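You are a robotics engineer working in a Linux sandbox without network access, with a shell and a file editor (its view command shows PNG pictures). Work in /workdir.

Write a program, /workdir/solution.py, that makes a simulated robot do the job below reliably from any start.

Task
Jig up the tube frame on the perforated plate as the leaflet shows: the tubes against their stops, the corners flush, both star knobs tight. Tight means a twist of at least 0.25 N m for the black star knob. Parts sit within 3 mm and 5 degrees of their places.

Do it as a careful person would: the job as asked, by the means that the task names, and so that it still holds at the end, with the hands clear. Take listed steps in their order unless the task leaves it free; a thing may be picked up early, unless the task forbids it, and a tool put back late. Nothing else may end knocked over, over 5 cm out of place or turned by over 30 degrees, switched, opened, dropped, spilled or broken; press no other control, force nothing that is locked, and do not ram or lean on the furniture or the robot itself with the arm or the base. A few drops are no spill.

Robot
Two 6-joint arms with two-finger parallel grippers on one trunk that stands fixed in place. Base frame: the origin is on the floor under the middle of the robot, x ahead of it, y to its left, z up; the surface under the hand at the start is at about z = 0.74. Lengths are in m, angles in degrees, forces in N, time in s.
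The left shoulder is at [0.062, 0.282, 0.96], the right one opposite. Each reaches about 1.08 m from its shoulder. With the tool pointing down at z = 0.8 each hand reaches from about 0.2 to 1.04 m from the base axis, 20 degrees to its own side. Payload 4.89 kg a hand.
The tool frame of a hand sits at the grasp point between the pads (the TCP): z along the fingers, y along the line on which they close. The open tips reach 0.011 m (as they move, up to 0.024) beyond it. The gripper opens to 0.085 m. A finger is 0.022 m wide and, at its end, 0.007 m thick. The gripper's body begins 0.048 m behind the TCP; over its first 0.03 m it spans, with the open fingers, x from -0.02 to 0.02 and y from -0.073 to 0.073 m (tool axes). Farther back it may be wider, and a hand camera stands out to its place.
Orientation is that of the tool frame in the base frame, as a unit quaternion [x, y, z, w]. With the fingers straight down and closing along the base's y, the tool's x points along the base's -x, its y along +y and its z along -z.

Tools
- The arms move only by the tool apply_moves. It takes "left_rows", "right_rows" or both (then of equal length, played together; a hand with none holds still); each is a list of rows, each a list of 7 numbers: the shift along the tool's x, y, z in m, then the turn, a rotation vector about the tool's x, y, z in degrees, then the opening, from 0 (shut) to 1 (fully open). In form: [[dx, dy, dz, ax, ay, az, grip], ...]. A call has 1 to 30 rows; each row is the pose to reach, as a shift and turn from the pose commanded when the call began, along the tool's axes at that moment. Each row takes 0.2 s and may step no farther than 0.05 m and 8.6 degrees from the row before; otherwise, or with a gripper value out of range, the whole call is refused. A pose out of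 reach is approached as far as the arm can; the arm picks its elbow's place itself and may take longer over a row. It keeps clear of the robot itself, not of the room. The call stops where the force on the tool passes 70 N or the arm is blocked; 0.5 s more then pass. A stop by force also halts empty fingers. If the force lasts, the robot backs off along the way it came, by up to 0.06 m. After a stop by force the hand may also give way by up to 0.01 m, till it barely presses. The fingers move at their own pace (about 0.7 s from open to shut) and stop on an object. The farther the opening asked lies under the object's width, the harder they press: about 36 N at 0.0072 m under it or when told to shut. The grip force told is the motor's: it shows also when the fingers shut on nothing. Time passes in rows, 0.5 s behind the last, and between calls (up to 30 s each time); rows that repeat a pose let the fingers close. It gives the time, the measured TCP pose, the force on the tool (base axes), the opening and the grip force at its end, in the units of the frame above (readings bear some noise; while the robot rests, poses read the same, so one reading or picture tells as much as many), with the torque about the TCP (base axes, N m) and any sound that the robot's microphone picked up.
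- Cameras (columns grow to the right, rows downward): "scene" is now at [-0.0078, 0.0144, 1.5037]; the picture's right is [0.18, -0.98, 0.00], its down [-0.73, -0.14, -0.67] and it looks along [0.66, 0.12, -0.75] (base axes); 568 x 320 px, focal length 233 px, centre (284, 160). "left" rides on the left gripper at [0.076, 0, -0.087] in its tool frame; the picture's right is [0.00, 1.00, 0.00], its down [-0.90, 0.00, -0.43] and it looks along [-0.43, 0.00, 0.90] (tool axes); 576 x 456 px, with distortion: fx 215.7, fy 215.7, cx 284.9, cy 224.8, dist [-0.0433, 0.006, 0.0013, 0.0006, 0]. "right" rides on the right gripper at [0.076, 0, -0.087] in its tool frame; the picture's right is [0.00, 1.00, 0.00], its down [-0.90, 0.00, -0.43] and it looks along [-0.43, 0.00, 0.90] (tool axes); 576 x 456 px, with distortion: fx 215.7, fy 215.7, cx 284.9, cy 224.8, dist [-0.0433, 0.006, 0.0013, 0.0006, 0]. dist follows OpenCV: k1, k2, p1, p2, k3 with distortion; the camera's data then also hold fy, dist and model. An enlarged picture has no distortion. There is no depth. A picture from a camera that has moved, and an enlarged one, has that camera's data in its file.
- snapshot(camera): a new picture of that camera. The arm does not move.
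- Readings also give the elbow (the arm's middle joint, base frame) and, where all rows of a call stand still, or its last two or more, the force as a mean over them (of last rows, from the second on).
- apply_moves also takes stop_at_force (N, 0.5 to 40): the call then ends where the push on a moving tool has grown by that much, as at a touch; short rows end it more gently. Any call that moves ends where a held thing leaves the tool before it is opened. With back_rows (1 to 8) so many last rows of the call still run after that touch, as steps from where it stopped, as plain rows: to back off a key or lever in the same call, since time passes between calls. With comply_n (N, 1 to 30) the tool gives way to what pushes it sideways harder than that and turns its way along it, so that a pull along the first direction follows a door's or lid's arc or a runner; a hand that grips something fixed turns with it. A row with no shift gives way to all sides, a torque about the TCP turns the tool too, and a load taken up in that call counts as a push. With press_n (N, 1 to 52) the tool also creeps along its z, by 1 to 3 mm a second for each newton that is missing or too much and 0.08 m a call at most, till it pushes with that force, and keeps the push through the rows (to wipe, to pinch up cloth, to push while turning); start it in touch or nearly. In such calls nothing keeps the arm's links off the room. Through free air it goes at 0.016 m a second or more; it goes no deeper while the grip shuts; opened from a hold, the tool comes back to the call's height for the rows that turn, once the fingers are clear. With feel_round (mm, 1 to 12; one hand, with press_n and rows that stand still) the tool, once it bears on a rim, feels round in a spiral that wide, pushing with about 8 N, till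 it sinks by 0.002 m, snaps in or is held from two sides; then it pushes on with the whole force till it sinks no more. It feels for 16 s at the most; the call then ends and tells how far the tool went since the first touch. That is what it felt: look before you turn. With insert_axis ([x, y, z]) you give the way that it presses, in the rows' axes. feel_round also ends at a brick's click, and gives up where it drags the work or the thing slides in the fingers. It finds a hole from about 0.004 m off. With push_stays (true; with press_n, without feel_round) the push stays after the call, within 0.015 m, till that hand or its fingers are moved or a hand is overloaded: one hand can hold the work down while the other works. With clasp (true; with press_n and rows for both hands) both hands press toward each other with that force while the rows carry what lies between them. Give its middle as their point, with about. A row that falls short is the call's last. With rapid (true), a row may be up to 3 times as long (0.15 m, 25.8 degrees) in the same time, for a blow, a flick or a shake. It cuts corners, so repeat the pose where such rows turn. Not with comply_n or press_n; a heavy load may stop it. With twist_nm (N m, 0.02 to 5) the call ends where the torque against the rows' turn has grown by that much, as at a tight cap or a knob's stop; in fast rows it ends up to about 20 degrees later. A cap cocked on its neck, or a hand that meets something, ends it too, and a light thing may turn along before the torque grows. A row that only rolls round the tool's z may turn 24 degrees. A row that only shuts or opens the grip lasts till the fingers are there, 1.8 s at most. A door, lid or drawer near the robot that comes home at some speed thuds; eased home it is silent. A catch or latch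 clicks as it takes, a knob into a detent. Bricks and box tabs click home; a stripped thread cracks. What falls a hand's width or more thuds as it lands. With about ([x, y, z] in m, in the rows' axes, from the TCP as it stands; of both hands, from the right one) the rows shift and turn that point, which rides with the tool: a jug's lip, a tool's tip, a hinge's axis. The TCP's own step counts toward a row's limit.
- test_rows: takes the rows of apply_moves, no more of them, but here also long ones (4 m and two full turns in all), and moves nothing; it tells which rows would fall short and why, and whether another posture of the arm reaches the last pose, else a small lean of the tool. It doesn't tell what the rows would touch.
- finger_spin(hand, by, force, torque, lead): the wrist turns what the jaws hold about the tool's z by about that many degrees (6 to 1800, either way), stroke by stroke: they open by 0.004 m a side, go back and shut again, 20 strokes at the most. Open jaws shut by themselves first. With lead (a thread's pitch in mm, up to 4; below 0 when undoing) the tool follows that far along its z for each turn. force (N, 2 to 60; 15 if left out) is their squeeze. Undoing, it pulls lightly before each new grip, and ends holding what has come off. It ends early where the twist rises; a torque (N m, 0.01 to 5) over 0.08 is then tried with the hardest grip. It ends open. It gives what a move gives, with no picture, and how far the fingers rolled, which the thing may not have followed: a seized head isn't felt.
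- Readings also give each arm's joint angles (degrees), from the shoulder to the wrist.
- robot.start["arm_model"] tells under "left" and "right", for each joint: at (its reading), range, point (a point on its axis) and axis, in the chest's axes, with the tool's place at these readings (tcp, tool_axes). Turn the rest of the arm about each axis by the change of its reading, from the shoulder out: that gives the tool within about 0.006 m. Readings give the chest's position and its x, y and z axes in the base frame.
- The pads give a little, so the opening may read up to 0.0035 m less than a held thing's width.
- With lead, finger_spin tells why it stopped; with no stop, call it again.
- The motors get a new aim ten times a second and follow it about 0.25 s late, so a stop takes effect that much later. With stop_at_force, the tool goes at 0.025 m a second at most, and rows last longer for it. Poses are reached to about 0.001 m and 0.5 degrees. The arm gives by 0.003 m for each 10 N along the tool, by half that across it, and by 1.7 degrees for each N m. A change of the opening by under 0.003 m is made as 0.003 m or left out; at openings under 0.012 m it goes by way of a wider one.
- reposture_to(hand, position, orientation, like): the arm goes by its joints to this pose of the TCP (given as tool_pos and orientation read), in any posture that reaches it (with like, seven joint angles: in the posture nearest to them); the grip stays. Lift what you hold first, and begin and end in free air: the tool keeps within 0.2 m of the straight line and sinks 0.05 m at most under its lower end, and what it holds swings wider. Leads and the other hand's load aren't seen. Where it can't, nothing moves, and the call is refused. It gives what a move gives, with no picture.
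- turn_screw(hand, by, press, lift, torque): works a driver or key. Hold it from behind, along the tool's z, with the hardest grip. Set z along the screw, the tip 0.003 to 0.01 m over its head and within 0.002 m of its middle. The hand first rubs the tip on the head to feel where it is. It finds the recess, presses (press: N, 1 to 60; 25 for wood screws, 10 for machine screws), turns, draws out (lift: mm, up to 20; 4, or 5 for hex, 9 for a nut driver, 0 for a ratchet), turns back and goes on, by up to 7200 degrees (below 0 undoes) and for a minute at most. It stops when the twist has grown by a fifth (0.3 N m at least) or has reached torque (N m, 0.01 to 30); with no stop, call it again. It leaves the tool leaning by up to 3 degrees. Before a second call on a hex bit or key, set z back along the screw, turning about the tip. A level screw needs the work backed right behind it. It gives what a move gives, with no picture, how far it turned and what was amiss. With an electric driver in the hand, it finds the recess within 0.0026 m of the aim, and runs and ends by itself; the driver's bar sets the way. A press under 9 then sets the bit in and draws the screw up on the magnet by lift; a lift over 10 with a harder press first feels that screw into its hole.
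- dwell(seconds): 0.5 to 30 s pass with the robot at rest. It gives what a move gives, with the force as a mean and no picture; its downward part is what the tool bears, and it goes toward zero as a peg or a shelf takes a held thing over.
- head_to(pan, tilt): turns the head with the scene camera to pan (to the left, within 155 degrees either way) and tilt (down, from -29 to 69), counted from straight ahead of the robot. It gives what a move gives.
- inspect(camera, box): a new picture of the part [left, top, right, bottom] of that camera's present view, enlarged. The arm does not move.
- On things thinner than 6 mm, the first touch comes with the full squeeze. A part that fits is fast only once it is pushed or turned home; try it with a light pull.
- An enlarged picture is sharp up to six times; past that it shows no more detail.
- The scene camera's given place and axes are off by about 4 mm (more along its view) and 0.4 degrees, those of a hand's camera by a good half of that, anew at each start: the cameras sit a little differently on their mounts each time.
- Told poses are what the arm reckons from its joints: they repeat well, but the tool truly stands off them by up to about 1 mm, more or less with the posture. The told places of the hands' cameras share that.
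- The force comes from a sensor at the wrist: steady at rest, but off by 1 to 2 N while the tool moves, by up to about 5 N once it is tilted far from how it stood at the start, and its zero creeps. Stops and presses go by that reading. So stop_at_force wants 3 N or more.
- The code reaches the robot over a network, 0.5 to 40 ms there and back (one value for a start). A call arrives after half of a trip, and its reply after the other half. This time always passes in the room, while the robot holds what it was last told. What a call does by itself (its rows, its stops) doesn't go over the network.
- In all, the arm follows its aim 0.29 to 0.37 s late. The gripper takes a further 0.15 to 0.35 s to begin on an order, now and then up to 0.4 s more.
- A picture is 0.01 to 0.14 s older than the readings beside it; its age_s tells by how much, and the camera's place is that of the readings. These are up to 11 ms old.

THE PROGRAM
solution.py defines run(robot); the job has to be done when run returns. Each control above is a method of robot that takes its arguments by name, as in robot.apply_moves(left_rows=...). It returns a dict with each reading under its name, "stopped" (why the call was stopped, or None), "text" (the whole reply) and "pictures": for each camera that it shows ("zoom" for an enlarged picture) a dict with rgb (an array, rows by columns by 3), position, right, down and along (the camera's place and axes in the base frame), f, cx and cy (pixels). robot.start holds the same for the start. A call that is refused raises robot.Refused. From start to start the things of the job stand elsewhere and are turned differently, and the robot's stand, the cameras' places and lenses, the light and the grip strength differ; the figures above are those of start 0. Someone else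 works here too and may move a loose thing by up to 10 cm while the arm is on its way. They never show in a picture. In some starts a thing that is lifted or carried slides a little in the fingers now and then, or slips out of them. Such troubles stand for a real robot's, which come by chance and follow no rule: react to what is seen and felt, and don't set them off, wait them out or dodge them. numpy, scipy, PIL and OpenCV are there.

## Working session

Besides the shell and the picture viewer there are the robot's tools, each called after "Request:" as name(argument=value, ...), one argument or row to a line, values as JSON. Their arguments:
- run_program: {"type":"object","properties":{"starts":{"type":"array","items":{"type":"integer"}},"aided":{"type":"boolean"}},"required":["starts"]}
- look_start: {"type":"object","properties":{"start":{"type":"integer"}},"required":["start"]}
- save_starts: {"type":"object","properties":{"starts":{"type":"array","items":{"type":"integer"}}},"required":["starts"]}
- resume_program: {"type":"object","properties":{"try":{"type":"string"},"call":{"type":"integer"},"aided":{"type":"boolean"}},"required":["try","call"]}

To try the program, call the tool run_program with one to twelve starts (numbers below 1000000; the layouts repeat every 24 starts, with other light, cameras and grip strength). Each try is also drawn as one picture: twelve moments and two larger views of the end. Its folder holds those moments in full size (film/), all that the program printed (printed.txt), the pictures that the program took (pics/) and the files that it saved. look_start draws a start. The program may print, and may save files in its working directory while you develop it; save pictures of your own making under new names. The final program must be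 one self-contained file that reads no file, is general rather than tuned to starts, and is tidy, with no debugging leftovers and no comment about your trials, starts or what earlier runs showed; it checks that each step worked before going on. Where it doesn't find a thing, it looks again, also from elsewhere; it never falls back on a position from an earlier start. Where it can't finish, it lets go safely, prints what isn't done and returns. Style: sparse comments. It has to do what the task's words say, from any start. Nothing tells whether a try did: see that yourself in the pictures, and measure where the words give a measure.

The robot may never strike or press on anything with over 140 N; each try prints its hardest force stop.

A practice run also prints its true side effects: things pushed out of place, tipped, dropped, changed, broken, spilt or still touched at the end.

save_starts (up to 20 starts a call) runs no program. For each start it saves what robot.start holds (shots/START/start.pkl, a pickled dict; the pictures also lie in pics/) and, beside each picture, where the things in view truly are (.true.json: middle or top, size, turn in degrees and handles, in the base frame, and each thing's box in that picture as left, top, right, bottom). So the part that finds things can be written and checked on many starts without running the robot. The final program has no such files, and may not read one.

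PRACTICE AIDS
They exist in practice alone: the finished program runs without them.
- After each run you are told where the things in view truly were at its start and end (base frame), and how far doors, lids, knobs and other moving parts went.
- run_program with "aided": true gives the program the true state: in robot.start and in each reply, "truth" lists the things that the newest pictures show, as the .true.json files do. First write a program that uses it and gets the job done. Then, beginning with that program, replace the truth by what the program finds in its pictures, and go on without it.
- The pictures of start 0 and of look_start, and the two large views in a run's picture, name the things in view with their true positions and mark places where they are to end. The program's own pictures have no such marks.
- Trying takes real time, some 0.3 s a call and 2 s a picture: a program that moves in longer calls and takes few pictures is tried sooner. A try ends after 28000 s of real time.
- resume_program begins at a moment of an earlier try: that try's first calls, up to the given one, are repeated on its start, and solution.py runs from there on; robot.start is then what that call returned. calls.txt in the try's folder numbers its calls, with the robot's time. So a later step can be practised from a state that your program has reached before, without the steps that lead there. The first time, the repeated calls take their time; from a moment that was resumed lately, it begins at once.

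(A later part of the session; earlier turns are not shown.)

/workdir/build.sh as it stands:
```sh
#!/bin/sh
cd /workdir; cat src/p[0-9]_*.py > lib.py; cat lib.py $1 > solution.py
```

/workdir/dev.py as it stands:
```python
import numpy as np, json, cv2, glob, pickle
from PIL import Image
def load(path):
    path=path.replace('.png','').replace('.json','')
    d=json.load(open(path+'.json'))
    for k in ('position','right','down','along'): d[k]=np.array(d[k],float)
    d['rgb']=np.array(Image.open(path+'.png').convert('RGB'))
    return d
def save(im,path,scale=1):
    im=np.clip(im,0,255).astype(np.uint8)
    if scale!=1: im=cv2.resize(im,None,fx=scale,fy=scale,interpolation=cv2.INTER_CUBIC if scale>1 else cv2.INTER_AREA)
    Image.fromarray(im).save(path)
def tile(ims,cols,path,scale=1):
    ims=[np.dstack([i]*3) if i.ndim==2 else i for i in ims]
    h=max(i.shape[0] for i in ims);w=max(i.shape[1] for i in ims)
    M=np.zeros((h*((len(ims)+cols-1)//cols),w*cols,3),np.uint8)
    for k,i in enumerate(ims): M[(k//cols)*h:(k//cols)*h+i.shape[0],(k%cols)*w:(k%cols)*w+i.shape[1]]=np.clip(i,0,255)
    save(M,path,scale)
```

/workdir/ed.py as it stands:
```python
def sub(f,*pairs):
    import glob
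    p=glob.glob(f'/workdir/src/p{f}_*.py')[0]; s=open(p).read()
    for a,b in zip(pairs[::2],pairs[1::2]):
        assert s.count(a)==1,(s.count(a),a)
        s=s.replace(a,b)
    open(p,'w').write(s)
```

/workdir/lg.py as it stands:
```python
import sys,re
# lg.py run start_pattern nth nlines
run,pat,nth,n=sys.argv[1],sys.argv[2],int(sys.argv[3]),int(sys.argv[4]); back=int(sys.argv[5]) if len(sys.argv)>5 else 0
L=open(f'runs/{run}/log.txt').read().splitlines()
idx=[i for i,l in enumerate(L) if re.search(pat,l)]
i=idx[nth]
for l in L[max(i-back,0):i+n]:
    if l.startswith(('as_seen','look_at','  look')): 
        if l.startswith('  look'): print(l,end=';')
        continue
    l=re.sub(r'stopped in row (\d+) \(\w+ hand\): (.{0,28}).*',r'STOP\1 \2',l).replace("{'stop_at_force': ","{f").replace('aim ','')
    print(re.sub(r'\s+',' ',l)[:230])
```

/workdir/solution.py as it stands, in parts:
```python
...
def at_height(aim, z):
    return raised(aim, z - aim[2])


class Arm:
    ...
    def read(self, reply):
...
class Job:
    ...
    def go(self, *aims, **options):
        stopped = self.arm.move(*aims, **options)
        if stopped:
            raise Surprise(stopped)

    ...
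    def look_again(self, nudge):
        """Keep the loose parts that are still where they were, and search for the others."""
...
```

Request:
run_program(
  starts=[72,73,74,75,76,77],
  aided=true,
)

```text
start 72: the program ran to its end; ended at 1127 s after 534 calls; force stops 0; side effects: jig locator on the floor; picture: runs/026_start72/film.png
truly, at the start (base frame, m): silver stop middle [0.57, 0.38, 0.766], turned -90.0 degrees; silver stop middle [0.529, 0.18, 0.76], turned -149.0 degrees; silver stop middle [0.62, 0.38, 0.766], turned -90.0 degrees; silver stop middle [0.62, 0.33, 0.766], turned -90.0 degrees; silver stop middle [0.67, 0.38, 0.766], turned -90.0 degrees; silver stop middle [0.67, 0.33, 0.766], turned -90.0 degrees; brass locating pin middle [0.85, 0.524, 0.764], turned 12.0 degrees; brass locating pin middle [0.514, 0.358, 0.764], turned 111.0 degrees; long square tube middle [0.673, -0.115, 0.752], turned -11.0 degrees; short square tube middle [0.628, -0.279, 0.752], turned -1.0 degrees; orange clamp bar middle [0.592, 0.493, 0.746], turned 140.0 degrees; thrust ring middle [0.534, 0.612, 0.744], turned -15.0 degrees; long square tube middle [0.66, -0.196, 0.752], turned 0.0 degrees; short square tube middle [0.781, -0.283, 0.752], turned 10.0 degrees; orange clamp bar middle [0.719, 0.529, 0.746], turned -8.0 degrees; thrust ring middle [0.779, 0.406, 0.744], turned 159.0 degrees
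truly, at the end (base frame, m): silver stop middle [0.795, 0.2, 0.784], turned -117.0 degrees; silver stop middle [0.595, 0.2, 0.784], turned -156.0 degrees; silver stop middle [0.695, -0.05, 0.784], turned -157.0 degrees; silver stop middle [0.595, 0.0, 0.784], turned -164.0 degrees; silver stop middle [0.695, 0.25, 0.784], turned -135.0 degrees; silver stop middle [0.638, 0.253, 0.753], turned 93.0 degrees; brass locating pin middle [0.645, 0.1, 0.788], turned -18.0 degrees; brass locating pin middle [0.312, 0.345, 0.011], turned 100.0 degrees; long square tube middle [0.673, -0.115, 0.752], turned -11.0 degrees; short square tube middle [0.628, -0.279, 0.752], turned -1.0 degrees; orange clamp bar middle [0.592, 0.493, 0.746], turned 140.0 degrees; thrust ring middle [0.534, 0.612, 0.744], turned -15.0 degrees; long square tube middle [0.66, -0.196, 0.752], turned 0.0 degrees; short square tube middle [0.781, -0.283, 0.752], turned 10.0 degrees; orange clamp bar middle [0.719, 0.529, 0.746], turned -8.0 degrees; thrust ring middle [0.779, 0.406, 0.744], turned 159.0 degrees
DROPPED stop at [-74 231 100]; looking again
STUDY stop g0.72 at [-74 231  26] -> stop t0 m1.29 | true t0 err [0 1 0]
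DROPPED stop at [-13 195 101]; looking again
STUDY stop g0.74 at [-13 194  20] -> stop t0 m1.43 | true t0 err [0 1 0]
DROPPED stop at [-74 281 136]; looking again
STUDY stop g0.74 at [-74 280  26] -> stop t0 m1.28 | true t0 err [0 1 0]
DROPPED stop at [-124  281  100]; looking again
STUDY stop g0.78 at [-124  281   26] -> stop t0 m1.28 | true t0 err [1 1 0]
DROPPED stop at [-13 190 107]; looking again
STUDY stop g0.37 at [ 262 -642   20] -> None
STUDY stop g0.27 at [404 642  20] -> None
STUDY stop g0.23 at [-108 -114   86] -> None
no stop is within reach; looking again
STUDY stop g0.53 at [ 366 -620   20] -> None
STUDY stop g0.43 at [418 628  20] -> None
STUDY stop g0.40 at [ 428 -620   20] -> None
STUDY stop g0.35 at [ 254 -640   20] -> None
STUDY stop g0.24 at [-110  116   86] -> None
SKIP stop
DROPPED pin at [-180  260  123]; looking again
no pin is within reach; looking again
no pin is within reach; looking again
SKIP pin
Stopped: dev end
Not done: long tube at B5-F5, long tube at B1-F1, short tube at A3, short tube at G3, cross plate at D3, bar at B3, bar at F3, ring at B3, ring at F3, knob at B3, knob at F3

start 73: the program ran to its end; ended at 1007 s after 503 calls; force stops 0; side effects: none; picture: runs/026_start73/film.png
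truly, at the start (base frame, m): silver stop middle [0.67, 0.23, 0.766], turned -90.0 degrees; silver stop middle [0.67, 0.18, 0.766], turned -90.0 degrees; silver stop middle [0.72, 0.23, 0.766], turned -90.0 degrees; silver stop middle [0.72, 0.18, 0.766], turned -90.0 degrees; silver stop middle [0.77, 0.23, 0.766], turned -90.0 degrees; silver stop middle [0.8, 0.137, 0.76], turned 101.0 degrees; brass locating pin middle [1.008, 0.143, 0.764], turned -10.0 degrees; brass locating pin middle [0.937, -0.052, 0.764], turned 89.0 degrees; long square tube middle [0.763, -0.272, 0.752], turned 4.0 degrees; short square tube middle [0.702, -0.403, 0.752], turned -5.0 degrees; orange clamp bar middle [0.806, 0.296, 0.746], turned 92.0 degrees; thrust ring middle [0.623, 0.147, 0.744], turned -52.0 degrees; long square tube middle [0.766, -0.334, 0.752], turned 1.0 degrees; short square tube middle [0.94, -0.491, 0.752], turned -174.0 degrees; orange clamp bar middle [0.781, 0.437, 0.746], turned 134.0 degrees; thrust ring middle [0.974, 0.399, 0.744], turned -82.0 degrees
truly, at the end (base frame, m): silver stop middle [0.795, -0.2, 0.784], turned -76.0 degrees; silver stop middle [0.695, -0.15, 0.784], turned -82.0 degrees; silver stop middle [0.895, 0.05, 0.784], turned -97.0 degrees; silver stop middle [0.695, 0.05, 0.784], turned -82.0 degrees; silver stop middle [0.795, 0.1, 0.784], turned -116.0 degrees; silver stop middle [0.895, -0.15, 0.784], turned 121.0 degrees; brass locating pin middle [0.745, -0.05, 0.788], turned -34.0 degrees; brass locating pin middle [0.845, -0.05, 0.788], turned 49.0 degrees; long square tube middle [0.763, -0.272, 0.752], turned 4.0 degrees; short square tube middle [0.702, -0.403, 0.752], turned -5.0 degrees; orange clamp bar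 middle [0.806, 0.296, 0.746], turned 92.0 degrees; thrust ring middle [0.623, 0.147, 0.744], turned -52.0 degrees; long square tube middle [0.766, -0.334, 0.752], turned 1.0 degrees; short square tube middle [0.94, -0.491, 0.752], turned -174.0 degrees; orange clamp bar middle [0.781, 0.437, 0.746], turned 134.0 degrees; drilled cross plate middle [0.726, -0.6, 0.745], turned 135.0 degrees
DROPPED stop at [-124  231   77]; looking again
STUDY stop g0.83 at [-126  231   26] -> stop t0 m1.20 | true t0 err [0 0 0]
DROPPED stop at [-125  230  100]; looking again
STUDY stop g0.83 at [-126  231   26] -> stop t0 m1.23 | true t0 err [-1  0  0]
DROPPED stop at [-25 281  97]; looking again
STUDY stop g0.82 at [-24 280  26] -> stop t0 m1.18 | true t0 err [0 1 0]
DROPPED stop at [-125  280  136]; looking again
STUDY stop g0.78 at [-126  281   26] -> stop t0 m1.15 | true t0 err [-1  0  0]
DROPPED stop at [132 179 110]; looking again
STUDY stop g0.69 at [182 168  12] -> stop t90 m1.06 | true t90 err [ 1  1 -1]
DROPPED pin at [-112  359  105]; looking again
STUDY pin g0.70 at [-154  359   10] -> pin t80 m1.20 | true t79 err [ 0  1 -2]
DROPPED pin at [139  -2 108]; looking again
STUDY pin g0.58 at [173  24  11] -> pin t81 m1.23 | true t79 err [ 1  1 -1]
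Stopped: dev end
Not done: long tube at B5-F5, long tube at B1-F1, short tube at A3, short tube at G3, cross plate at D3, bar at B3, bar at F3, ring at B3, ring at F3, knob at B3, knob at F3

start 74: the program ran to its end; ended at 888 s after 449 calls; force stops 0; side effects: none; picture: runs/026_start74/film.png
truly, at the start (base frame, m): silver stop middle [0.57, 0.28, 0.766], turned -90.0 degrees; silver stop middle [0.529, 0.202, 0.76], turned 138.0 degrees; silver stop middle [0.62, 0.28, 0.766], turned -90.0 degrees; silver stop middle [0.62, 0.23, 0.766], turned -90.0 degrees; silver stop middle [0.67, 0.28, 0.766], turned -90.0 degrees; silver stop middle [0.67, 0.23, 0.766], turned -90.0 degrees; brass locating pin middle [0.851, -0.034, 0.764], turned -113.0 degrees; brass locating pin middle [0.754, 0.517, 0.764], turned 73.0 degrees; long square tube middle [0.688, -0.203, 0.752], turned 8.0 degrees; short square tube middle [0.616, -0.36, 0.752], turned -138.0 degrees; orange clamp bar middle [0.595, 0.337, 0.746], turned 99.0 degrees; thrust ring middle [0.573, 0.487, 0.744], turned -124.0 degrees; long square tube middle [0.708, -0.277, 0.752], turned 1.0 degrees; short square tube middle [0.896, -0.351, 0.752], turned -26.0 degrees; orange clamp bar middle [0.621, 0.409, 0.746], turned -89.0 degrees; thrust ring middle [0.746, 0.405, 0.744], turned -148.0 degrees
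truly, at the end (base frame, m): silver stop middle [0.795, -0.1, 0.784], turned -143.0 degrees; silver stop middle [0.595, 0.1, 0.784], turned 130.0 degrees; silver stop middle [0.795, 0.1, 0.784], turned -86.0 degrees; silver stop middle [0.595, -0.1, 0.784], turned -91.0 degrees; silver stop middle [0.695, -0.15, 0.784], turned -144.0 degrees; silver stop middle [0.695, 0.15, 0.784], turned -105.0 degrees; brass locating pin middle [0.645, 0.0, 0.788], turned -105.0 degrees; brass locating pin middle [0.745, 0.0, 0.788], turned 170.0 degrees; long square tube middle [0.688, -0.203, 0.752], turned 8.0 degrees; short square tube middle [0.616, -0.36, 0.752], turned -138.0 degrees; orange clamp bar middle [0.595, 0.337, 0.746], turned 99.0 degrees; thrust ring middle [0.573, 0.487, 0.744], turned -124.0 degrees; long square tube middle [0.708, -0.277, 0.752], turned 1.0 degrees; short square tube middle [0.896, -0.351, 0.752], turned -26.0 degrees; orange clamp bar middle [0.621, 0.409, 0.746], turned -89.0 degrees; thrust ring middle [0.746, 0.405, 0.744], turned -148.0 degrees
DROPPED stop at [-97 -68 124]; looking again
STUDY pin g0.73 at [ 36 510  24] -> pin t0 m1.36 | true t0 err [ 1 -1  0]
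STUDY stop g0.49 at [-79 -46  54] -> stop t90 m0.93 | true t90 err [ 1  0 -1]
DROPPED stop at [-25 229 103]; looking again
STUDY stop g0.69 at [-25 230  26] -> stop t0 m1.29 | true t0 err [ 0 -1  0]
DROPPED stop at [-26 278 159]; looking again
STUDY stop g0.69 at [-24 278  26] -> stop t0 m1.28 | true t0 err [0 0 0]
DROPPED stop at [-75 280  97]; looking again
STUDY stop g0.70 at [-75 279  26] -> stop t0 m1.27 | true t0 err [ 1 -1  0]
DROPPED stop at [-129  280  166]; looking again
STUDY stop g0.54 at [-82 322  32] -> stop t180 m1.15 | true t180 err [ 1 -1  0]
DROPPED pin at [ 36 510 101]; looking again
STUDY pin g0.77 at [ 69 482  11] -> pin t90 m1.17 | true t90 err [ 1 -1  0]
Stopped: dev end
Not done: long tube at B5-F5, long tube at B1-F1, short tube at A3, short tube at G3, cross plate at D3, bar at B3, bar at F3, ring at B3, ring at F3, knob at B3, knob at F3

start 75: the program ran to its end; ended at 1872 s after 860 calls; force stops 0; side effects: jig stop on the floor; picture: runs/026_start75/film.png
truly, at the start (base frame, m): silver stop middle [0.741, 0.328, 0.76], turned -97.0 degrees; silver stop middle [0.62, 0.18, 0.766], turned -90.0 degrees; silver stop middle [0.67, 0.23, 0.766], turned -90.0 degrees; silver stop middle [0.67, 0.18, 0.766], turned -90.0 degrees; silver stop middle [0.812, 0.252, 0.76], turned -128.0 degrees; silver stop middle [0.72, 0.18, 0.766], turned -90.0 degrees; brass locating pin middle [0.578, 0.105, 0.764], turned -47.0 degrees; brass locating pin middle [0.605, -0.098, 0.764], turned 16.0 degrees; long square tube middle [0.711, -0.256, 0.752], turned 10.0 degrees; short square tube middle [0.692, -0.457, 0.752], turned -23.0 degrees; orange clamp bar middle [0.841, 0.513, 0.746], turned -99.0 degrees; thrust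 ring middle [0.897, 0.215, 0.744], turned -72.0 degrees; long square tube middle [0.695, -0.365, 0.752], turned 12.0 degrees; short square tube middle [0.876, -0.449, 0.752], turned 3.0 degrees; orange clamp bar middle [0.713, 0.416, 0.746], turned 105.0 degrees; thrust ring middle [0.629, 0.299, 0.744], turned 142.0 degrees
truly, at the end (base frame, m): silver stop middle [0.745, -0.2, 0.784], turned -156.0 degrees; silver stop middle [0.342, 0.981, 0.013], turned -173.0 degrees; silver stop middle [0.745, 0.1, 0.784], turned -115.0 degrees; silver stop middle [0.645, 0.05, 0.784], turned -70.0 degrees; silver stop middle [0.845, 0.05, 0.784], turned 40.0 degrees; silver stop middle [0.645, -0.15, 0.784], turned -106.0 degrees; brass locating pin middle [0.695, -0.05, 0.788], turned -62.0 degrees; brass locating pin middle [0.795, -0.05, 0.788], turned 116.0 degrees; long square tube middle [0.711, -0.256, 0.752], turned 10.0 degrees; short square tube middle [0.692, -0.457, 0.752], turned -23.0 degrees; orange clamp bar middle [0.841, 0.513, 0.746], turned -99.0 degrees; thrust ring middle [0.897, 0.215, 0.744], turned -72.0 degrees; long square tube middle [0.916, -0.629, 0.752], turned 1.0 degrees; short square tube middle [0.876, -0.449, 0.752], turned 3.0 degrees; orange clamp bar middle [0.713, 0.416, 0.746], turned 105.0 degrees; thrust ring middle [0.629, 0.299, 0.744], turned 142.0 degrees
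DROPPED stop at [-75 230 102]; looking again
STUDY stop g0.76 at [-75 230  26] -> stop t0 m1.28 | true t0 err [0 1 0]
DROPPED stop at [-115   98  124]; looking again
STUDY stop g0.36 at [ 230 -642   20] -> None
STUDY stop g0.35 at [-108   88   86] -> None
STUDY stop g0.29 at [-114 -150   64] -> None
STUDY stop g0.28 at [ 392 -644   20] -> None
STUDY stop g0.23 at [ 280 -640   20] -> None
DROPPED stop at [-75 280  97]; looking again
STUDY stop g0.74 at [-75 280  26] -> stop t0 m1.30 | true t0 err [0 1 0]
STUDY stop g0.46 at [-108 -114   86] -> None
STUDY stop g0.36 at [-108   88   86] -> None
STUDY stop g0.36 at [ 230 -642   20] -> None
STUDY stop g0.24 at [ 390 -642   20] -> None
DROPPED stop at [ 64 302 160]; looking again
STUDY stop g0.73 at [134 295  12] -> stop t90 m1.06 | true t90 err [-1  0 -1]
STUDY knob g0.61 at [ 82 218  13] -> knob t0 m1.22
STUDY stop g0.45 at [-108 -114   86] -> None
STUDY stop g0.36 at [ 230 -642   20] -> None
STUDY stop g0.35 at [-108   88   86] -> None
STUDY stop g0.29 at [ 392 -644   20] -> None
DROPPED stop at [ 48 380  97]; looking again
STUDY stop g0.62 at [105 428  20] -> stop t180 m1.25 | true t180 err [0 1 0]
STUDY stop g0.45 at [-108 -114   86] -> None
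STUDY stop g0.36 at [ 230 -642   20] -> None
STUDY stop g0.35 at [-108   88   86] -> None
no stop is within reach; looking again
STUDY stop g0.45 at [-108 -114   86] -> None
STUDY stop g0.36 at [ 230 -640   20] -> None
STUDY stop g0.34 at [-102   86   79] -> None
STUDY stop g0.24 at [ 390 -642   20] -> None
STUDY stop g0.23 at [ 278 -640   20] -> None
STUDY stop g0.20 at [  56 -646   20] -> None
no stop is within reach; looking again
STUDY stop g0.48 at [ 386 -636   20] -> None
STUDY stop g0.41 at [ 434 -636   20] -> None
STUDY stop g0.36 at [ 234 -638   20] -> None
STUDY stop g0.36 at [-110 -116   86] -> None
STUDY stop g0.34 at [434 618  20] -> None
STUDY stop g0.31 at [-112   86   86] -> None
SKIP stop
DROPPED pin at [-55  -2 106]; looking again
STUDY pin g0.48 at [-30  -2  54] -> pin t75 m1.09 | true t73 err [0 1 0]
DROPPED pin at [ -52 -260  162]; looking again
STUDY pin g0.55 at [-102 -302   11] -> pin t90 m1.12 | true t90 err [-1  0  0]
Stopped: dev end
Not done: long tube at B5-F5, long tube at B1-F1, short tube at A3, short tube at G3, cross plate at D3, bar at B3, bar at F3, ring at B3, ring at F3, knob at B3, knob at F3

start 76: the program ran to its end; ended at 723 s after 408 calls; force stops 0; side effects: none; picture: runs/026_start76/film.png
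truly, at the start (base frame, m): silver stop middle [0.417, 0.303, 0.76], turned 64.0 degrees; silver stop middle [0.397, 0.211, 0.752], turned 92.0 degrees; silver stop middle [0.52, 0.28, 0.766], turned -90.0 degrees; silver stop middle [0.52, 0.23, 0.766], turned -90.0 degrees; silver stop middle [0.57, 0.28, 0.766], turned -90.0 degrees; silver stop middle [0.57, 0.23, 0.766], turned -90.0 degrees; brass locating pin middle [0.521, 0.51, 0.764], turned 19.0 degrees; brass locating pin middle [0.788, 0.27, 0.764], turned -163.0 degrees; long square tube middle [0.554, -0.203, 0.752], turned -11.0 degrees; short square tube middle [0.481, -0.369, 0.752], turned 134.0 degrees; orange clamp bar middle [0.531, 0.359, 0.746], turned -90.0 degrees; thrust ring middle [0.589, 0.527, 0.744], turned 41.0 degrees; long square tube middle [0.576, -0.279, 0.752], turned 2.0 degrees; short square tube middle [0.849, -0.351, 0.752], turned 141.0 degrees; orange clamp bar middle [0.494, 0.421, 0.746], turned -92.0 degrees; thrust ring middle [0.776, 0.378, 0.744], turned 162.0 degrees
truly, at the end (base frame, m): silver stop middle [0.695, -0.1, 0.784], turned 74.0 degrees; silver stop middle [0.695, 0.1, 0.784], turned -71.0 degrees; silver stop middle [0.595, -0.15, 0.784], turned -125.0 degrees; silver stop middle [0.495, 0.1, 0.784], turned -97.0 degrees; silver stop middle [0.595, 0.15, 0.784], turned -114.0 degrees; silver stop middle [0.495, -0.1, 0.784], turned -97.0 degrees; brass locating pin middle [0.545, 0.0, 0.788], turned -33.0 degrees; brass locating pin middle [0.645, 0.0, 0.788], turned -143.0 degrees; long square tube middle [0.554, -0.203, 0.752], turned -11.0 degrees; short square tube middle [0.481, -0.369, 0.752], turned 134.0 degrees; orange clamp bar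 middle [0.531, 0.359, 0.746], turned -90.0 degrees; thrust ring middle [0.589, 0.527, 0.744], turned 41.0 degrees; long square tube middle [0.576, -0.279, 0.752], turned 2.0 degrees; short square tube middle [0.849, -0.351, 0.752], turned 141.0 degrees; orange clamp bar middle [0.494, 0.421, 0.746], turned -92.0 degrees; thrust ring middle [0.776, 0.378, 0.744], turned 162.0 degrees
DROPPED stop at [-25 230  97]; looking again
STUDY stop g0.75 at [-24 229  26] -> stop t0 m1.32 | true t0 err [ 0 -1  0]
DROPPED stop at [-24 280 102]; looking again
STUDY stop g0.72 at [-25 280  26] -> stop t0 m1.20 | true t0 err [-1 -1  0]
DROPPED stop at [-74 280 165]; looking again
STUDY stop g0.71 at [-75 280  26] -> stop t0 m1.23 | true t0 err [-1 -1  0]
DROPPED stop at [-177  303  119]; looking again
STUDY stop g0.66 at [-174  264   12] -> stop t90 m1.12 | true t90 err [-1 -1 -1]
DROPPED pin at [194 271 135]; looking again
STUDY pin g0.67 at [162 299  12] -> pin t80 m1.36 | true t79 err [-1 -1  0]
Stopped: dev end
Not done: long tube at B5-F5, long tube at B1-F1, short tube at A3, short tube at G3, cross plate at D3, bar at B3, bar at F3, ring at B3, ring at F3, knob at B3, knob at F3

start 77: the program ran to its end; ended at 1327 s after 678 calls; force stops 0; side effects: none; picture: runs/026_start77/film.png
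truly, at the start (base frame, m): silver stop middle [0.623, 0.468, 0.76], turned -70.0 degrees; silver stop middle [0.67, 0.33, 0.766], turned -90.0 degrees; silver stop middle [0.72, 0.38, 0.766], turned -90.0 degrees; silver stop middle [0.72, 0.33, 0.766], turned -90.0 degrees; silver stop middle [0.893, 0.392, 0.76], turned 4.0 degrees; silver stop middle [0.77, 0.33, 0.766], turned -90.0 degrees; brass locating pin middle [0.653, 0.597, 0.764], turned -133.0 degrees; brass locating pin middle [1.02, 0.389, 0.764], turned 163.0 degrees; long square tube middle [0.752, -0.102, 0.752], turned -1.0 degrees; short square tube middle [0.688, -0.284, 0.752], turned 135.0 degrees; orange clamp bar middle [0.924, 0.576, 0.746], turned -14.0 degrees; thrust ring middle [0.835, 0.587, 0.744], turned 107.0 degrees; long square tube middle [0.881, -0.162, 0.752], turned 0.0 degrees; short square tube middle [0.883, -0.244, 0.752], turned -34.0 degrees; orange clamp bar middle [0.736, 0.51, 0.746], turned -87.0 degrees; thrust ring middle [0.735, 0.603, 0.744], turned -46.0 degrees
truly, at the end (base frame, m): silver stop middle [0.895, 0.2, 0.784], turned -11.0 degrees; silver stop middle [0.895, 0.0, 0.784], turned 138.0 degrees; silver stop middle [0.795, 0.25, 0.784], turned -145.0 degrees; silver stop middle [0.695, 0.2, 0.784], turned -98.0 degrees; silver stop middle [0.795, -0.05, 0.784], turned -48.0 degrees; silver stop middle [0.695, 0.0, 0.784], turned -119.0 degrees; brass locating pin middle [0.745, 0.1, 0.788], turned -93.0 degrees; brass locating pin middle [0.845, 0.1, 0.788], turned -53.0 degrees; long square tube middle [0.752, -0.102, 0.752], turned -1.0 degrees; short square tube middle [0.688, -0.284, 0.752], turned 135.0 degrees; orange clamp bar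 middle [0.924, 0.576, 0.746], turned -14.0 degrees; thrust ring middle [0.835, 0.587, 0.744], turned 107.0 degrees; long square tube middle [0.881, -0.162, 0.752], turned 0.0 degrees; short square tube middle [0.883, -0.244, 0.752], turned -34.0 degrees; orange clamp bar middle [0.736, 0.51, 0.746], turned -87.0 degrees; thrust ring middle [0.735, 0.603, 0.744], turned -46.0 degrees
DROPPED stop at [-125  230   97]; looking again
STUDY stop g0.74 at [-124  230   26] -> stop t0 m1.29 | true t0 err [0 0 0]
DROPPED stop at [-102  -67  124]; looking again
STUDY stop g0.44 at [-108   88   86] -> None
STUDY stop g0.40 at [-64 -72  54] -> stop t90 m0.86 | true t90 err [ 1  0 -1]
DROPPED stop at [-75 280  77]; looking again
STUDY stop g0.65 at [-75 280  26] -> stop t0 m1.29 | true t0 err [0 0 0]
DROPPED stop at [-171  369  100]; looking again
STUDY stop g0.68 at [-146  333   12] -> stop t90 m1.23 | true t90 err [ 1  0 -1]
something is in the way of the stop; looking again
STUDY stop g0.72 at [ -50 -341   12] -> stop t90 m1.04 | true t90 err [ 0  1 -1]
STUDY stop g0.68 at [-146  333   12] -> stop t90 m1.20 | true t90 err [ 1  0 -1]
DROPPED stop at [ -53 -340   98]; looking again
STUDY stop g0.61 at [ -72 -306   12] -> stop t90 m1.01 | true t90 err [ 0  1 -1]
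stopped in row 2 (right hand): the held thing left the tool; the commanded pose is now the measured one; looking again
STUDY stop g0.62 at [ -87 -286   12] -> stop t90 m1.03 | true t90 err [ 1  0 -1]
stopped in row 2 (right hand): the held thing left the tool; the commanded pose is now the measured one; looking again
STUDY stop g0.61 at [-102 -274   12] -> stop t90 m1.03 | true t90 err [ 1  0 -1]
DROPPED pin at [-141  497  103]; looking again
STUDY pin g0.58 at [-190  488   11] -> pin t90 m1.17 | true t90 err [0 0 0]
DROPPED pin at [216 290 130]; looking again
STUDY pin g0.70 at [239 313  11] -> pin t90 m1.34 | true t90 err [1 1 0]
STUDY knob g0.70 at [224 359  13] -> knob t0 m1.38
Stopped: dev end
Not done: long tube at B5-F5, long tube at B1-F1, short tube at A3, short tube at G3, cross plate at D3, bar at B3, bar at F3, ring at B3, ring at F3, knob at B3, knob at F3
```

```bash
cd /workdir; python lg.py 026_start77 "! set_down" 0 1 12; python lg.py 026_start77 "! set_down" 1 1 12;  python lg.py 026_start77 "! take" 0 1 10; grep -n "^draw\|^drag\|^peek" runs/026_*/log.txt | cut -c1-200; grep rss runs/026_*/log.txt
```

```text
take [right <stop [ 0.7224 -0.2061 0.7525] b125.2 t90 m1.01> pick[ 0.7091 -0.1874 0.7665 125.2275 -45. ] place[ 0.7107 -0.2217 0.783 7.7355 45. ] open0.035 c2.0]
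 t767.7 r n20 [ 0.709 -0.1873 0.8273] [125.4 -45.1] w34.7 F[ 2.5 -1. 0.2] T[ 0.14 0.3 -0.04] 
  look #139; confirmed <stop [ 0.7215 -0.2059 0.7525] b125.4 t90 m0.61> d [-0.86 0.18 0. ]
 -> look_at [0. 0. 0.]
 t769.5 r n4 [ 0.7089 -0.1871 0.8011] [125.4 -44.9] w34.7 F[ 2.1 -0.9 0.1] T[ 0.11 0.26 -0.02] 
 t772.3 r n11 {f6} [ 0.7078 -0.1875 0.7663] [125.4 -44.9] w34.7 F[ 2. -0.8 -0.2] T[ 0.07 0.24 -0.02] 
 t773.7 r n1 [ 0.7078 -0.1875 0.7664] [125.3 -44.9] w24.8 F[ 2. -1. 0.5] T[ 0.1 0.31 -0.05] 
 -> take [right <stop [ 0.7215 -0.2059 0.7525] b125.4 t90 m1.01> pick[ 0.7082 -0.1872 0.7665 125.3584 -45. ] place[ 0.7107 -0.2217 0.783 7.7355 45. ] open0.035 c1.6]
set_down [ 0.7107 -0.2217 0.783 7.7355 45. ] <stop [ 0.7246 -0.2198 0.76 ] b0.0 t0 m0.00>
 t775.1 r n2 [ 0.7078 -0.1868 0.8013] [125.3 -44.8] w0.0 F[ 2.3 -0.8 -0.3] T[ 0.06 0.25 -0.06] STOP2 the held thing left the tool
 ! set_down Surprise('STOP2 the held thing left the tool
take [right <stop [ 0.7077 -0.1859 0.7525] b113.5 t90 m1.03> pick[ 0.6986 -0.1649 0.7665 113.4609 -45. ] place[ 0.7107 -0.2217 0.783 7.7355 45. ] open0.035 c0.7]
 t847.0 r n19 [ 0.6982 -0.1642 0.8262] [113.6 -44.7] w35.2 F[ 1.4 -0.9 -0.1] T[0.09 0.2 0.01] 
  look #154; confirmed <stop [ 0.707 -0.1853 0.7525] b114.0 t90 m0.56> d [-0.67 0.61 0. ]
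 -> look_at [0. 0. 0.]
 t848.7 r n4 [ 0.6974 -0.1646 0.8011] [114.2 -45.2] w35.2 F[ 1.4 -1.2 -0.2] T[0.13 0.2 0.02] 
 t851.5 r n11 {f6} [ 0.6977 -0.1646 0.7665] [113.6 -44.8] w35.2 F[ 1.4 -0.8 0.3] T[0.12 0.22 0.01] 
 t852.7 r n1 [ 0.6976 -0.1646 0.7666] [113.6 -44.8] w24.4 F[ 1.7 -0.7 0.4] T[ 0.13 0.23 -0.01] 
 -> take [right <stop [ 0.707 -0.1853 0.7525] b114.0 t90 m1.03> pick[ 0.6977 -0.1643 0.7665 114.0024 -45. ] place[ 0.7107 -0.2217 0.783 7.7355 45. ] open0.035 c0.7]
set_down [ 0.7107 -0.2217 0.783 7.7355 45. ] <stop [ 0.7246 -0.2198 0.76 ] b0.0 t0 m0.00>
 t854.0 r n2 [ 0.6978 -0.1636 0.8013] [113.7 -44.6] w0.0 F[ 1.6 -0.5 -0.5] T[ 0.02 0.2 -0.04] STOP2 the held thing left the tool
 ! set_down Surprise('STOP2 the held thing left the tool
 <stop [0.6487 0.4331 0.7525] b-54.6 t90 m1.23>
step_toward <stop [0.8942 0.2006 0.784 ] b0.0 t0 m0.00>
take [left <stop [0.6487 0.4331 0.7525] b-54.6 t90 m1.23> pick[ 0.6566 0.422 0.7685 -54.6412 -45. ] place[ 0.8287 0.458 0.7737 7.7355 45. ] open0.035 c6.6]
 t499.4 l n12 [0.656 0.4214 0.8284] [-54.8 -44.7] w35.2 F[-1.1 1.3 1.4] T[-0.21 -0.23 -0.02] 
  look #94; confirmed <stop [0.649 0.4323 0.7525] b-54.6 t90 m0.76> d [ 0.27 -0.82 0. ]
 -> look_at [0. 0. 0.]
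 t501.6 l n4 [0.6569 0.4214 0.8006] [-54.8 -45.4] w35.2 F[-0.2 1.6 1.6] T[-0.25 -0.14 0.08] 
 t504.6 l n11 {f6} [0.657 0.4207 0.7707] [-54.3 -45. ] w35.2 F[-1. 1.6 1.7] T[-0.22 -0.17 0.03] STOP11 the force on the tool change
 ! take Surprise('something is in the way of the stop')
runs/026_start72/log.txt:564:peek 1 1xstop
runs/026_start72/log.txt:669:peek 1 1xstop
runs/026_start72/log.txt:733:peek 1 1xpin
runs/026_start72/log.txt:741:peek -1 1xpin
runs/026_start72/log.txt:822:peek 1 1xpin
runs/026_start72/log.txt:830:peek -1 1xpin
runs/026_start72/log.txt:880:peek 1 1xpin
runs/026_start72/log.txt:887:peek -1 1xpin
runs/026_start73/log.txt:490:draw [left <stop [0.8006 0.1362 0.76  ] b0.0 t0 m0.66> pick[  0.8006   0.1423   0.7671  89.8823 -15.    ] shift[array([ 0.14  , -0.0003, -0.    ]), array([ 0.14  , -0.0003
runs/026_start75/log.txt:247:peek 1 1xstop
runs/026_start75/log.txt:255:peek -1 1xstop
runs/026_start75/log.txt:406:peek 1 1xstop
runs/026_start75/log.txt:414:peek -1 1xstop
runs/026_start75/log.txt:573:peek 1 1xstop
runs/026_start75/log.txt:581:peek -1 1xstop
runs/026_start75/log.txt:762:peek 1 1xstop
runs/026_start75/log.txt:770:peek -1 1xstop
runs/026_start75/log.txt:971:peek 1 1xstop
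runs/026_start75/log.txt:979:peek -1 1xstop
runs/026_start75/log.txt:1090:peek 1 1xstop
runs/026_start75/log.txt:1097:peek -1 1xstop
runs/026_start72/log.txt:rss 411 cpu 333
runs/026_start73/log.txt:rss 421 cpu 247
runs/026_start74/log.txt:rss 411 cpu 195
runs/026_start75/log.txt:rss 426 cpu 701
runs/026_start76/log.txt:rss 407 cpu 151
runs/026_start77/log.txt:rss 416 cpu 342
```

```bash
cd /workdir && python lg.py 026_start72 "^peek" 0 34 0 | cut -c1-170; ids=$(sed -n 564,575p runs/026_start72/log.txt | grep -o "look #[0-9]*" | cut -d# -f2 | head -3); python rv.py 026_start72 $ids
```

```text
peek 1 1xstop
 t622.5 l n16 [0.6057 0.3705 0.8369] [-90.2 45.2] w85.1 F[-0.4 -1. 0.1] T[ 0.12 -0.05 0.07] 
  look #114; t624.2 l n5 [0.6959 0.3694 0.8371] [-89.8 45.2] w85.1 F[-0.3 -0.8 0.5] T[ 0.14 -0.06 0.05] 
  look #115; t626.0 l n5 [0.7861 0.3695 0.8368] [-90.2 44.6] w85.1 F[-0.2 -1. 0.2] T[ 0.12 -0.03 0.05] 
  look #116; missing {} plate <[0.6944 0.0998 0.782 ] [ 0. 0. -0.3]>
 <long tube [ 0.6592 -0.1948 0.7525] b-0.1 t0 m0.83>
 <long tube [ 0.6732 -0.1146 0.7525] b-11.4 t0 m0.75>
 <cross plate [ 0.7504 -0.4256 0.745 ] b30.4 t0 m0.67>
 <bar [0.7192 0.53 0.746 ] b82.0 t0 m0.82>
 <bar [0.5926 0.4945 0.746 ] b50.0 t0 m0.81>
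 <short tube [ 0.6283 -0.2787 0.7525] b-0.8 t0 m0.74>
 <short tube [ 0.7795 -0.2816 0.7525] b9.4 t0 m0.72>
 <knob [0.8621 0.3957 0.753 ] b0.0 t0 m0.45>
 <knob [0.7674 0.3148 0.753 ] b0.0 t0 m0.42>
 <ring [0.5344 0.613 0.7445] b0.0 t0 m0.57>
 <ring [0.7795 0.4072 0.7445] b0.0 t0 m0.55>
 <pin [0.85 0.5245 0.764 ] b0.0 t0 m0.52>
 <pin [0.5144 0.3596 0.764 ] b0.0 t0 m0.48>
 <stop [0.6378 0.2551 0.7525] b-175.0 t90 m1.22>
step_toward <stop [ 0.7939 -0.0007 0.784 ] b0.0 t0 m0.00>
 ! step_toward Surprise('no stop is within reach')
look_again
empty_hand
 t635.5 l n5 [0.7857 0.3694 0.9507] [-90.3 44.6] w85.1 F[-0.2 -0.5 0.1] T[ 0.09 -0.04 0.04] 
 t639.4 l n16 [0.6704 0.0946 1.05 ] [0.2 0.5] w85.1 F[-0.1 0. -0.4] T[ 0.01 -0.02 0. ] 
  look #117; t641.8 l n8 [0.6688 0.3152 1.0493] [ 0.2 -0.1] w85.1 F[ 0.5 -0.3 -0.4] T[0.06 0.06 0. ] 
  look #118; t645.2 l n13 [0.889 0.3346 0.8269] [-0.3 -0.2] w85.1 F[-0.2 -0.1 -0.4] T[ 0.01 -0.04 0. ] 
 t647.5 l n8 [0.8897 0.3353 1.0495] [ 0.2 -0.2] w85.1 F[ 0. -0.4 -0.4] T[ 0.06 -0.02 -0.01] 
  look #119;
[(454, 576, 3), (454, 576, 3), (454, 576, 3)]
```

View /workdir/v/a.png

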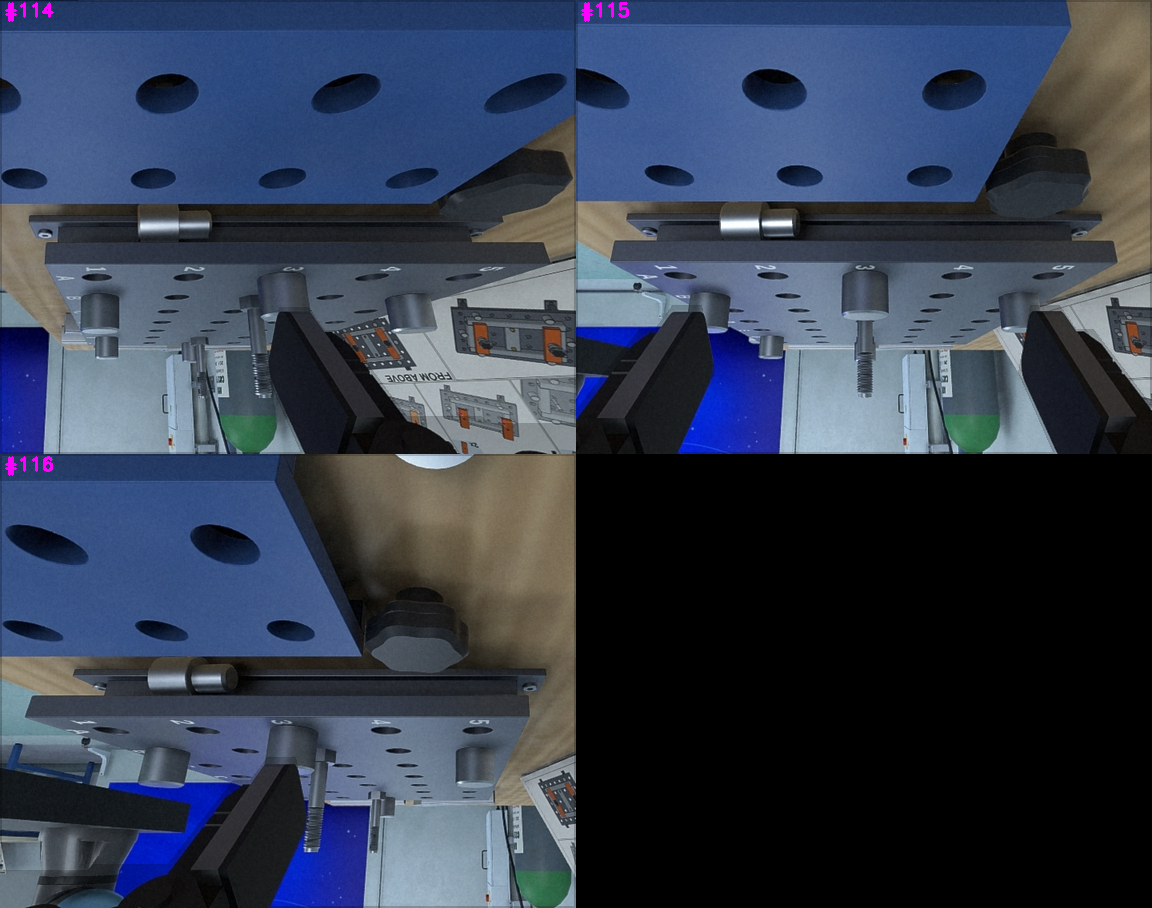

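```bash
cd /workdir && python - <<'E'
from ed import sub
sub(6,'''            self.go(*(at_height(a, cross) for a in way), step=step, settle=0)''','''            self.go(*(at_height(a, max(cross, end)) for a in way), step=step, settle=0)''',
'''            if tries[goal] > 30 or surprises > 4:''','''            if tries[goal] > 30 or surprises > len(NUDGES):''',
'''self.look_again(nudge=0.025 * (0, -1, 1, -2)[surprises - 1])''','''self.look_again(NUDGES[surprises - 1])''',
'''LOOKOUT = 1.05
''','''LOOKOUT = 1.05
NUDGES = (0, -0.025, 0.025, -0.05, -0.012, 0.012)
''')
E
sh build.sh; python - <<'E'
import ast,re,collections
src=open('/workdir/solution.py').read(); t=ast.parse(src)
words=collections.Counter(re.findall(r'[A-Za-z_]\w*',src))
for n in ast.walk(t):
    if isinstance(n,(ast.FunctionDef,ast.ClassDef)) and words[n.name]<2: print('unused def',n.name)
    if isinstance(n,ast.Attribute) and isinstance(n.ctx,ast.Store):
        loads=[m for m in ast.walk(t) if isinstance(m,ast.Attribute) and m.attr==n.attr and isinstance(m.ctx,ast.Load)]
        if not loads: print('unused attr',n.attr)
    if isinstance(n,(ast.Import,ast.ImportFrom)):
        for a in n.names:
            if words[a.asname or a.name]<2: print('unused import',a.name)
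    if isinstance(n,ast.FunctionDef):
        st={m.id for m in ast.walk(n) if isinstance(m,ast.Name) and isinstance(m.ctx,ast.Store)}|{a.arg for a in n.args.args}
        ld={m.id for m in ast.walk(n) if isinstance(m,ast.Name) and isinstance(m.ctx,ast.Load)}
        if st-ld-{'_','self','cls'}: print(n.name,st-ld-{'_','self','cls'})
for n in t.body:
    if isinstance(n,ast.Assign) and words[n.targets[0].id]<2: print('unused const',n.targets[0].id)
L=src.splitlines(); print(len(L),[(i+1,len(l)) for i,l in enumerate(L) if len(l)>120])
E
```

```text
unused def __matmul__
edges {'held'}
edges {'eye', 'held'}
unused attr reply
unused attr force
1876 [(242, 132), (321, 124), (787, 133), (796, 123), (831, 123), (882, 122), (905, 126), (983, 123), (1156, 123), (1281, 122), (1308, 124), (1336, 128), (1371, 121), (1580, 123), (1875, 126)]
```

```bash
cd /workdir && awk 'length>120{print FILENAME":"FNR": "$0}' src/*.py
```

```text
src/p1_geometry.py:242:         return max(TILTS.get(self.kind, (0,)), key=lambda tilt: np.cos(np.radians(tilt) - np.arccos(self.pose.R[2, 2].clip(-1, 1))))
src/p1_geometry.py:321:     """The least gap between the points and the solids; a gap above one counts fourfold. Under frees the room below them."""
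src/p3_finding.py:170:                             fits.append(replace(part, merit=(part.merit + 0.3) * guess.merit ** 2 * (1 if tilt in (0, 90) else 0.7)))
src/p3_finding.py:179:     return view.without([foot.to_world(surface(a + margin, b and b + margin, max(z - foot.p[2], 0), top - foot.p[2], 0.03))
src/p3_finding.py:214:         return [Solid(self.leaflet.pose @ Pose([0.083, 0, 0]), 0.098 - 0.095 * share, 0.213, TABLE + 0.019 + 0.285 * share)
src/p3_finding.py:265:             for guess in best_first(g for tilt in TILTS.get(kind, (0,)) for g in survey.candidates(kind, floor, tilt, 8)):
src/p3_finding.py:288:             if part.merit > 0.7 and not any(p.shape.contains(p.pose.to_local(part.middle)) for p in self.loose + self.placed):
src/p4_arm.py:62:         self.tool = Pose(reply[self.side + "_tool_pos"], Rotation.from_quat(reply[self.side + "_orientation"]).as_matrix())
src/p5_planner.py:78:             found += [Grasp(held, width, width + slack + spare * MM, cost + extra) for spare, extra in ((10, 0), (5, 1.5))]
src/p5_planner.py:203:             return room > 0.025 and not self.bench.tucked(slide.goal) and clearance(path, self.solids, under=True) > least
src/p5_planner.py:230:         """Slides with no way yet: the fingers close along the plate's edge, lean in under it, and square the part to it."""
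src/p5_planner.py:258:             for pinch, distance, side, outward in product(pinches[:4], np.arange(0, 0.2, 0.02), (1, -1), (0.05 - beyond[k], 0)):
src/p5_planner.py:293:     parts = sorted((p for p in bench.loose if p.kind == goal.kind), key=lambda p: (p.tilt, apart(p.middle, goal.middle)))
src/p6_job.py:205:         views = [self.look_from(plate.to_world([x, side * 0.27, 0.055]), -90 * side, 45, points) for x in (-0.09, 0, 0.09)]
src/p6_job.py:500:     left = [f"{kind} at {name}" for (kind, name, _), goal in zip_longest(steps(), job.goals) if not (goal and job.done(goal))]
```

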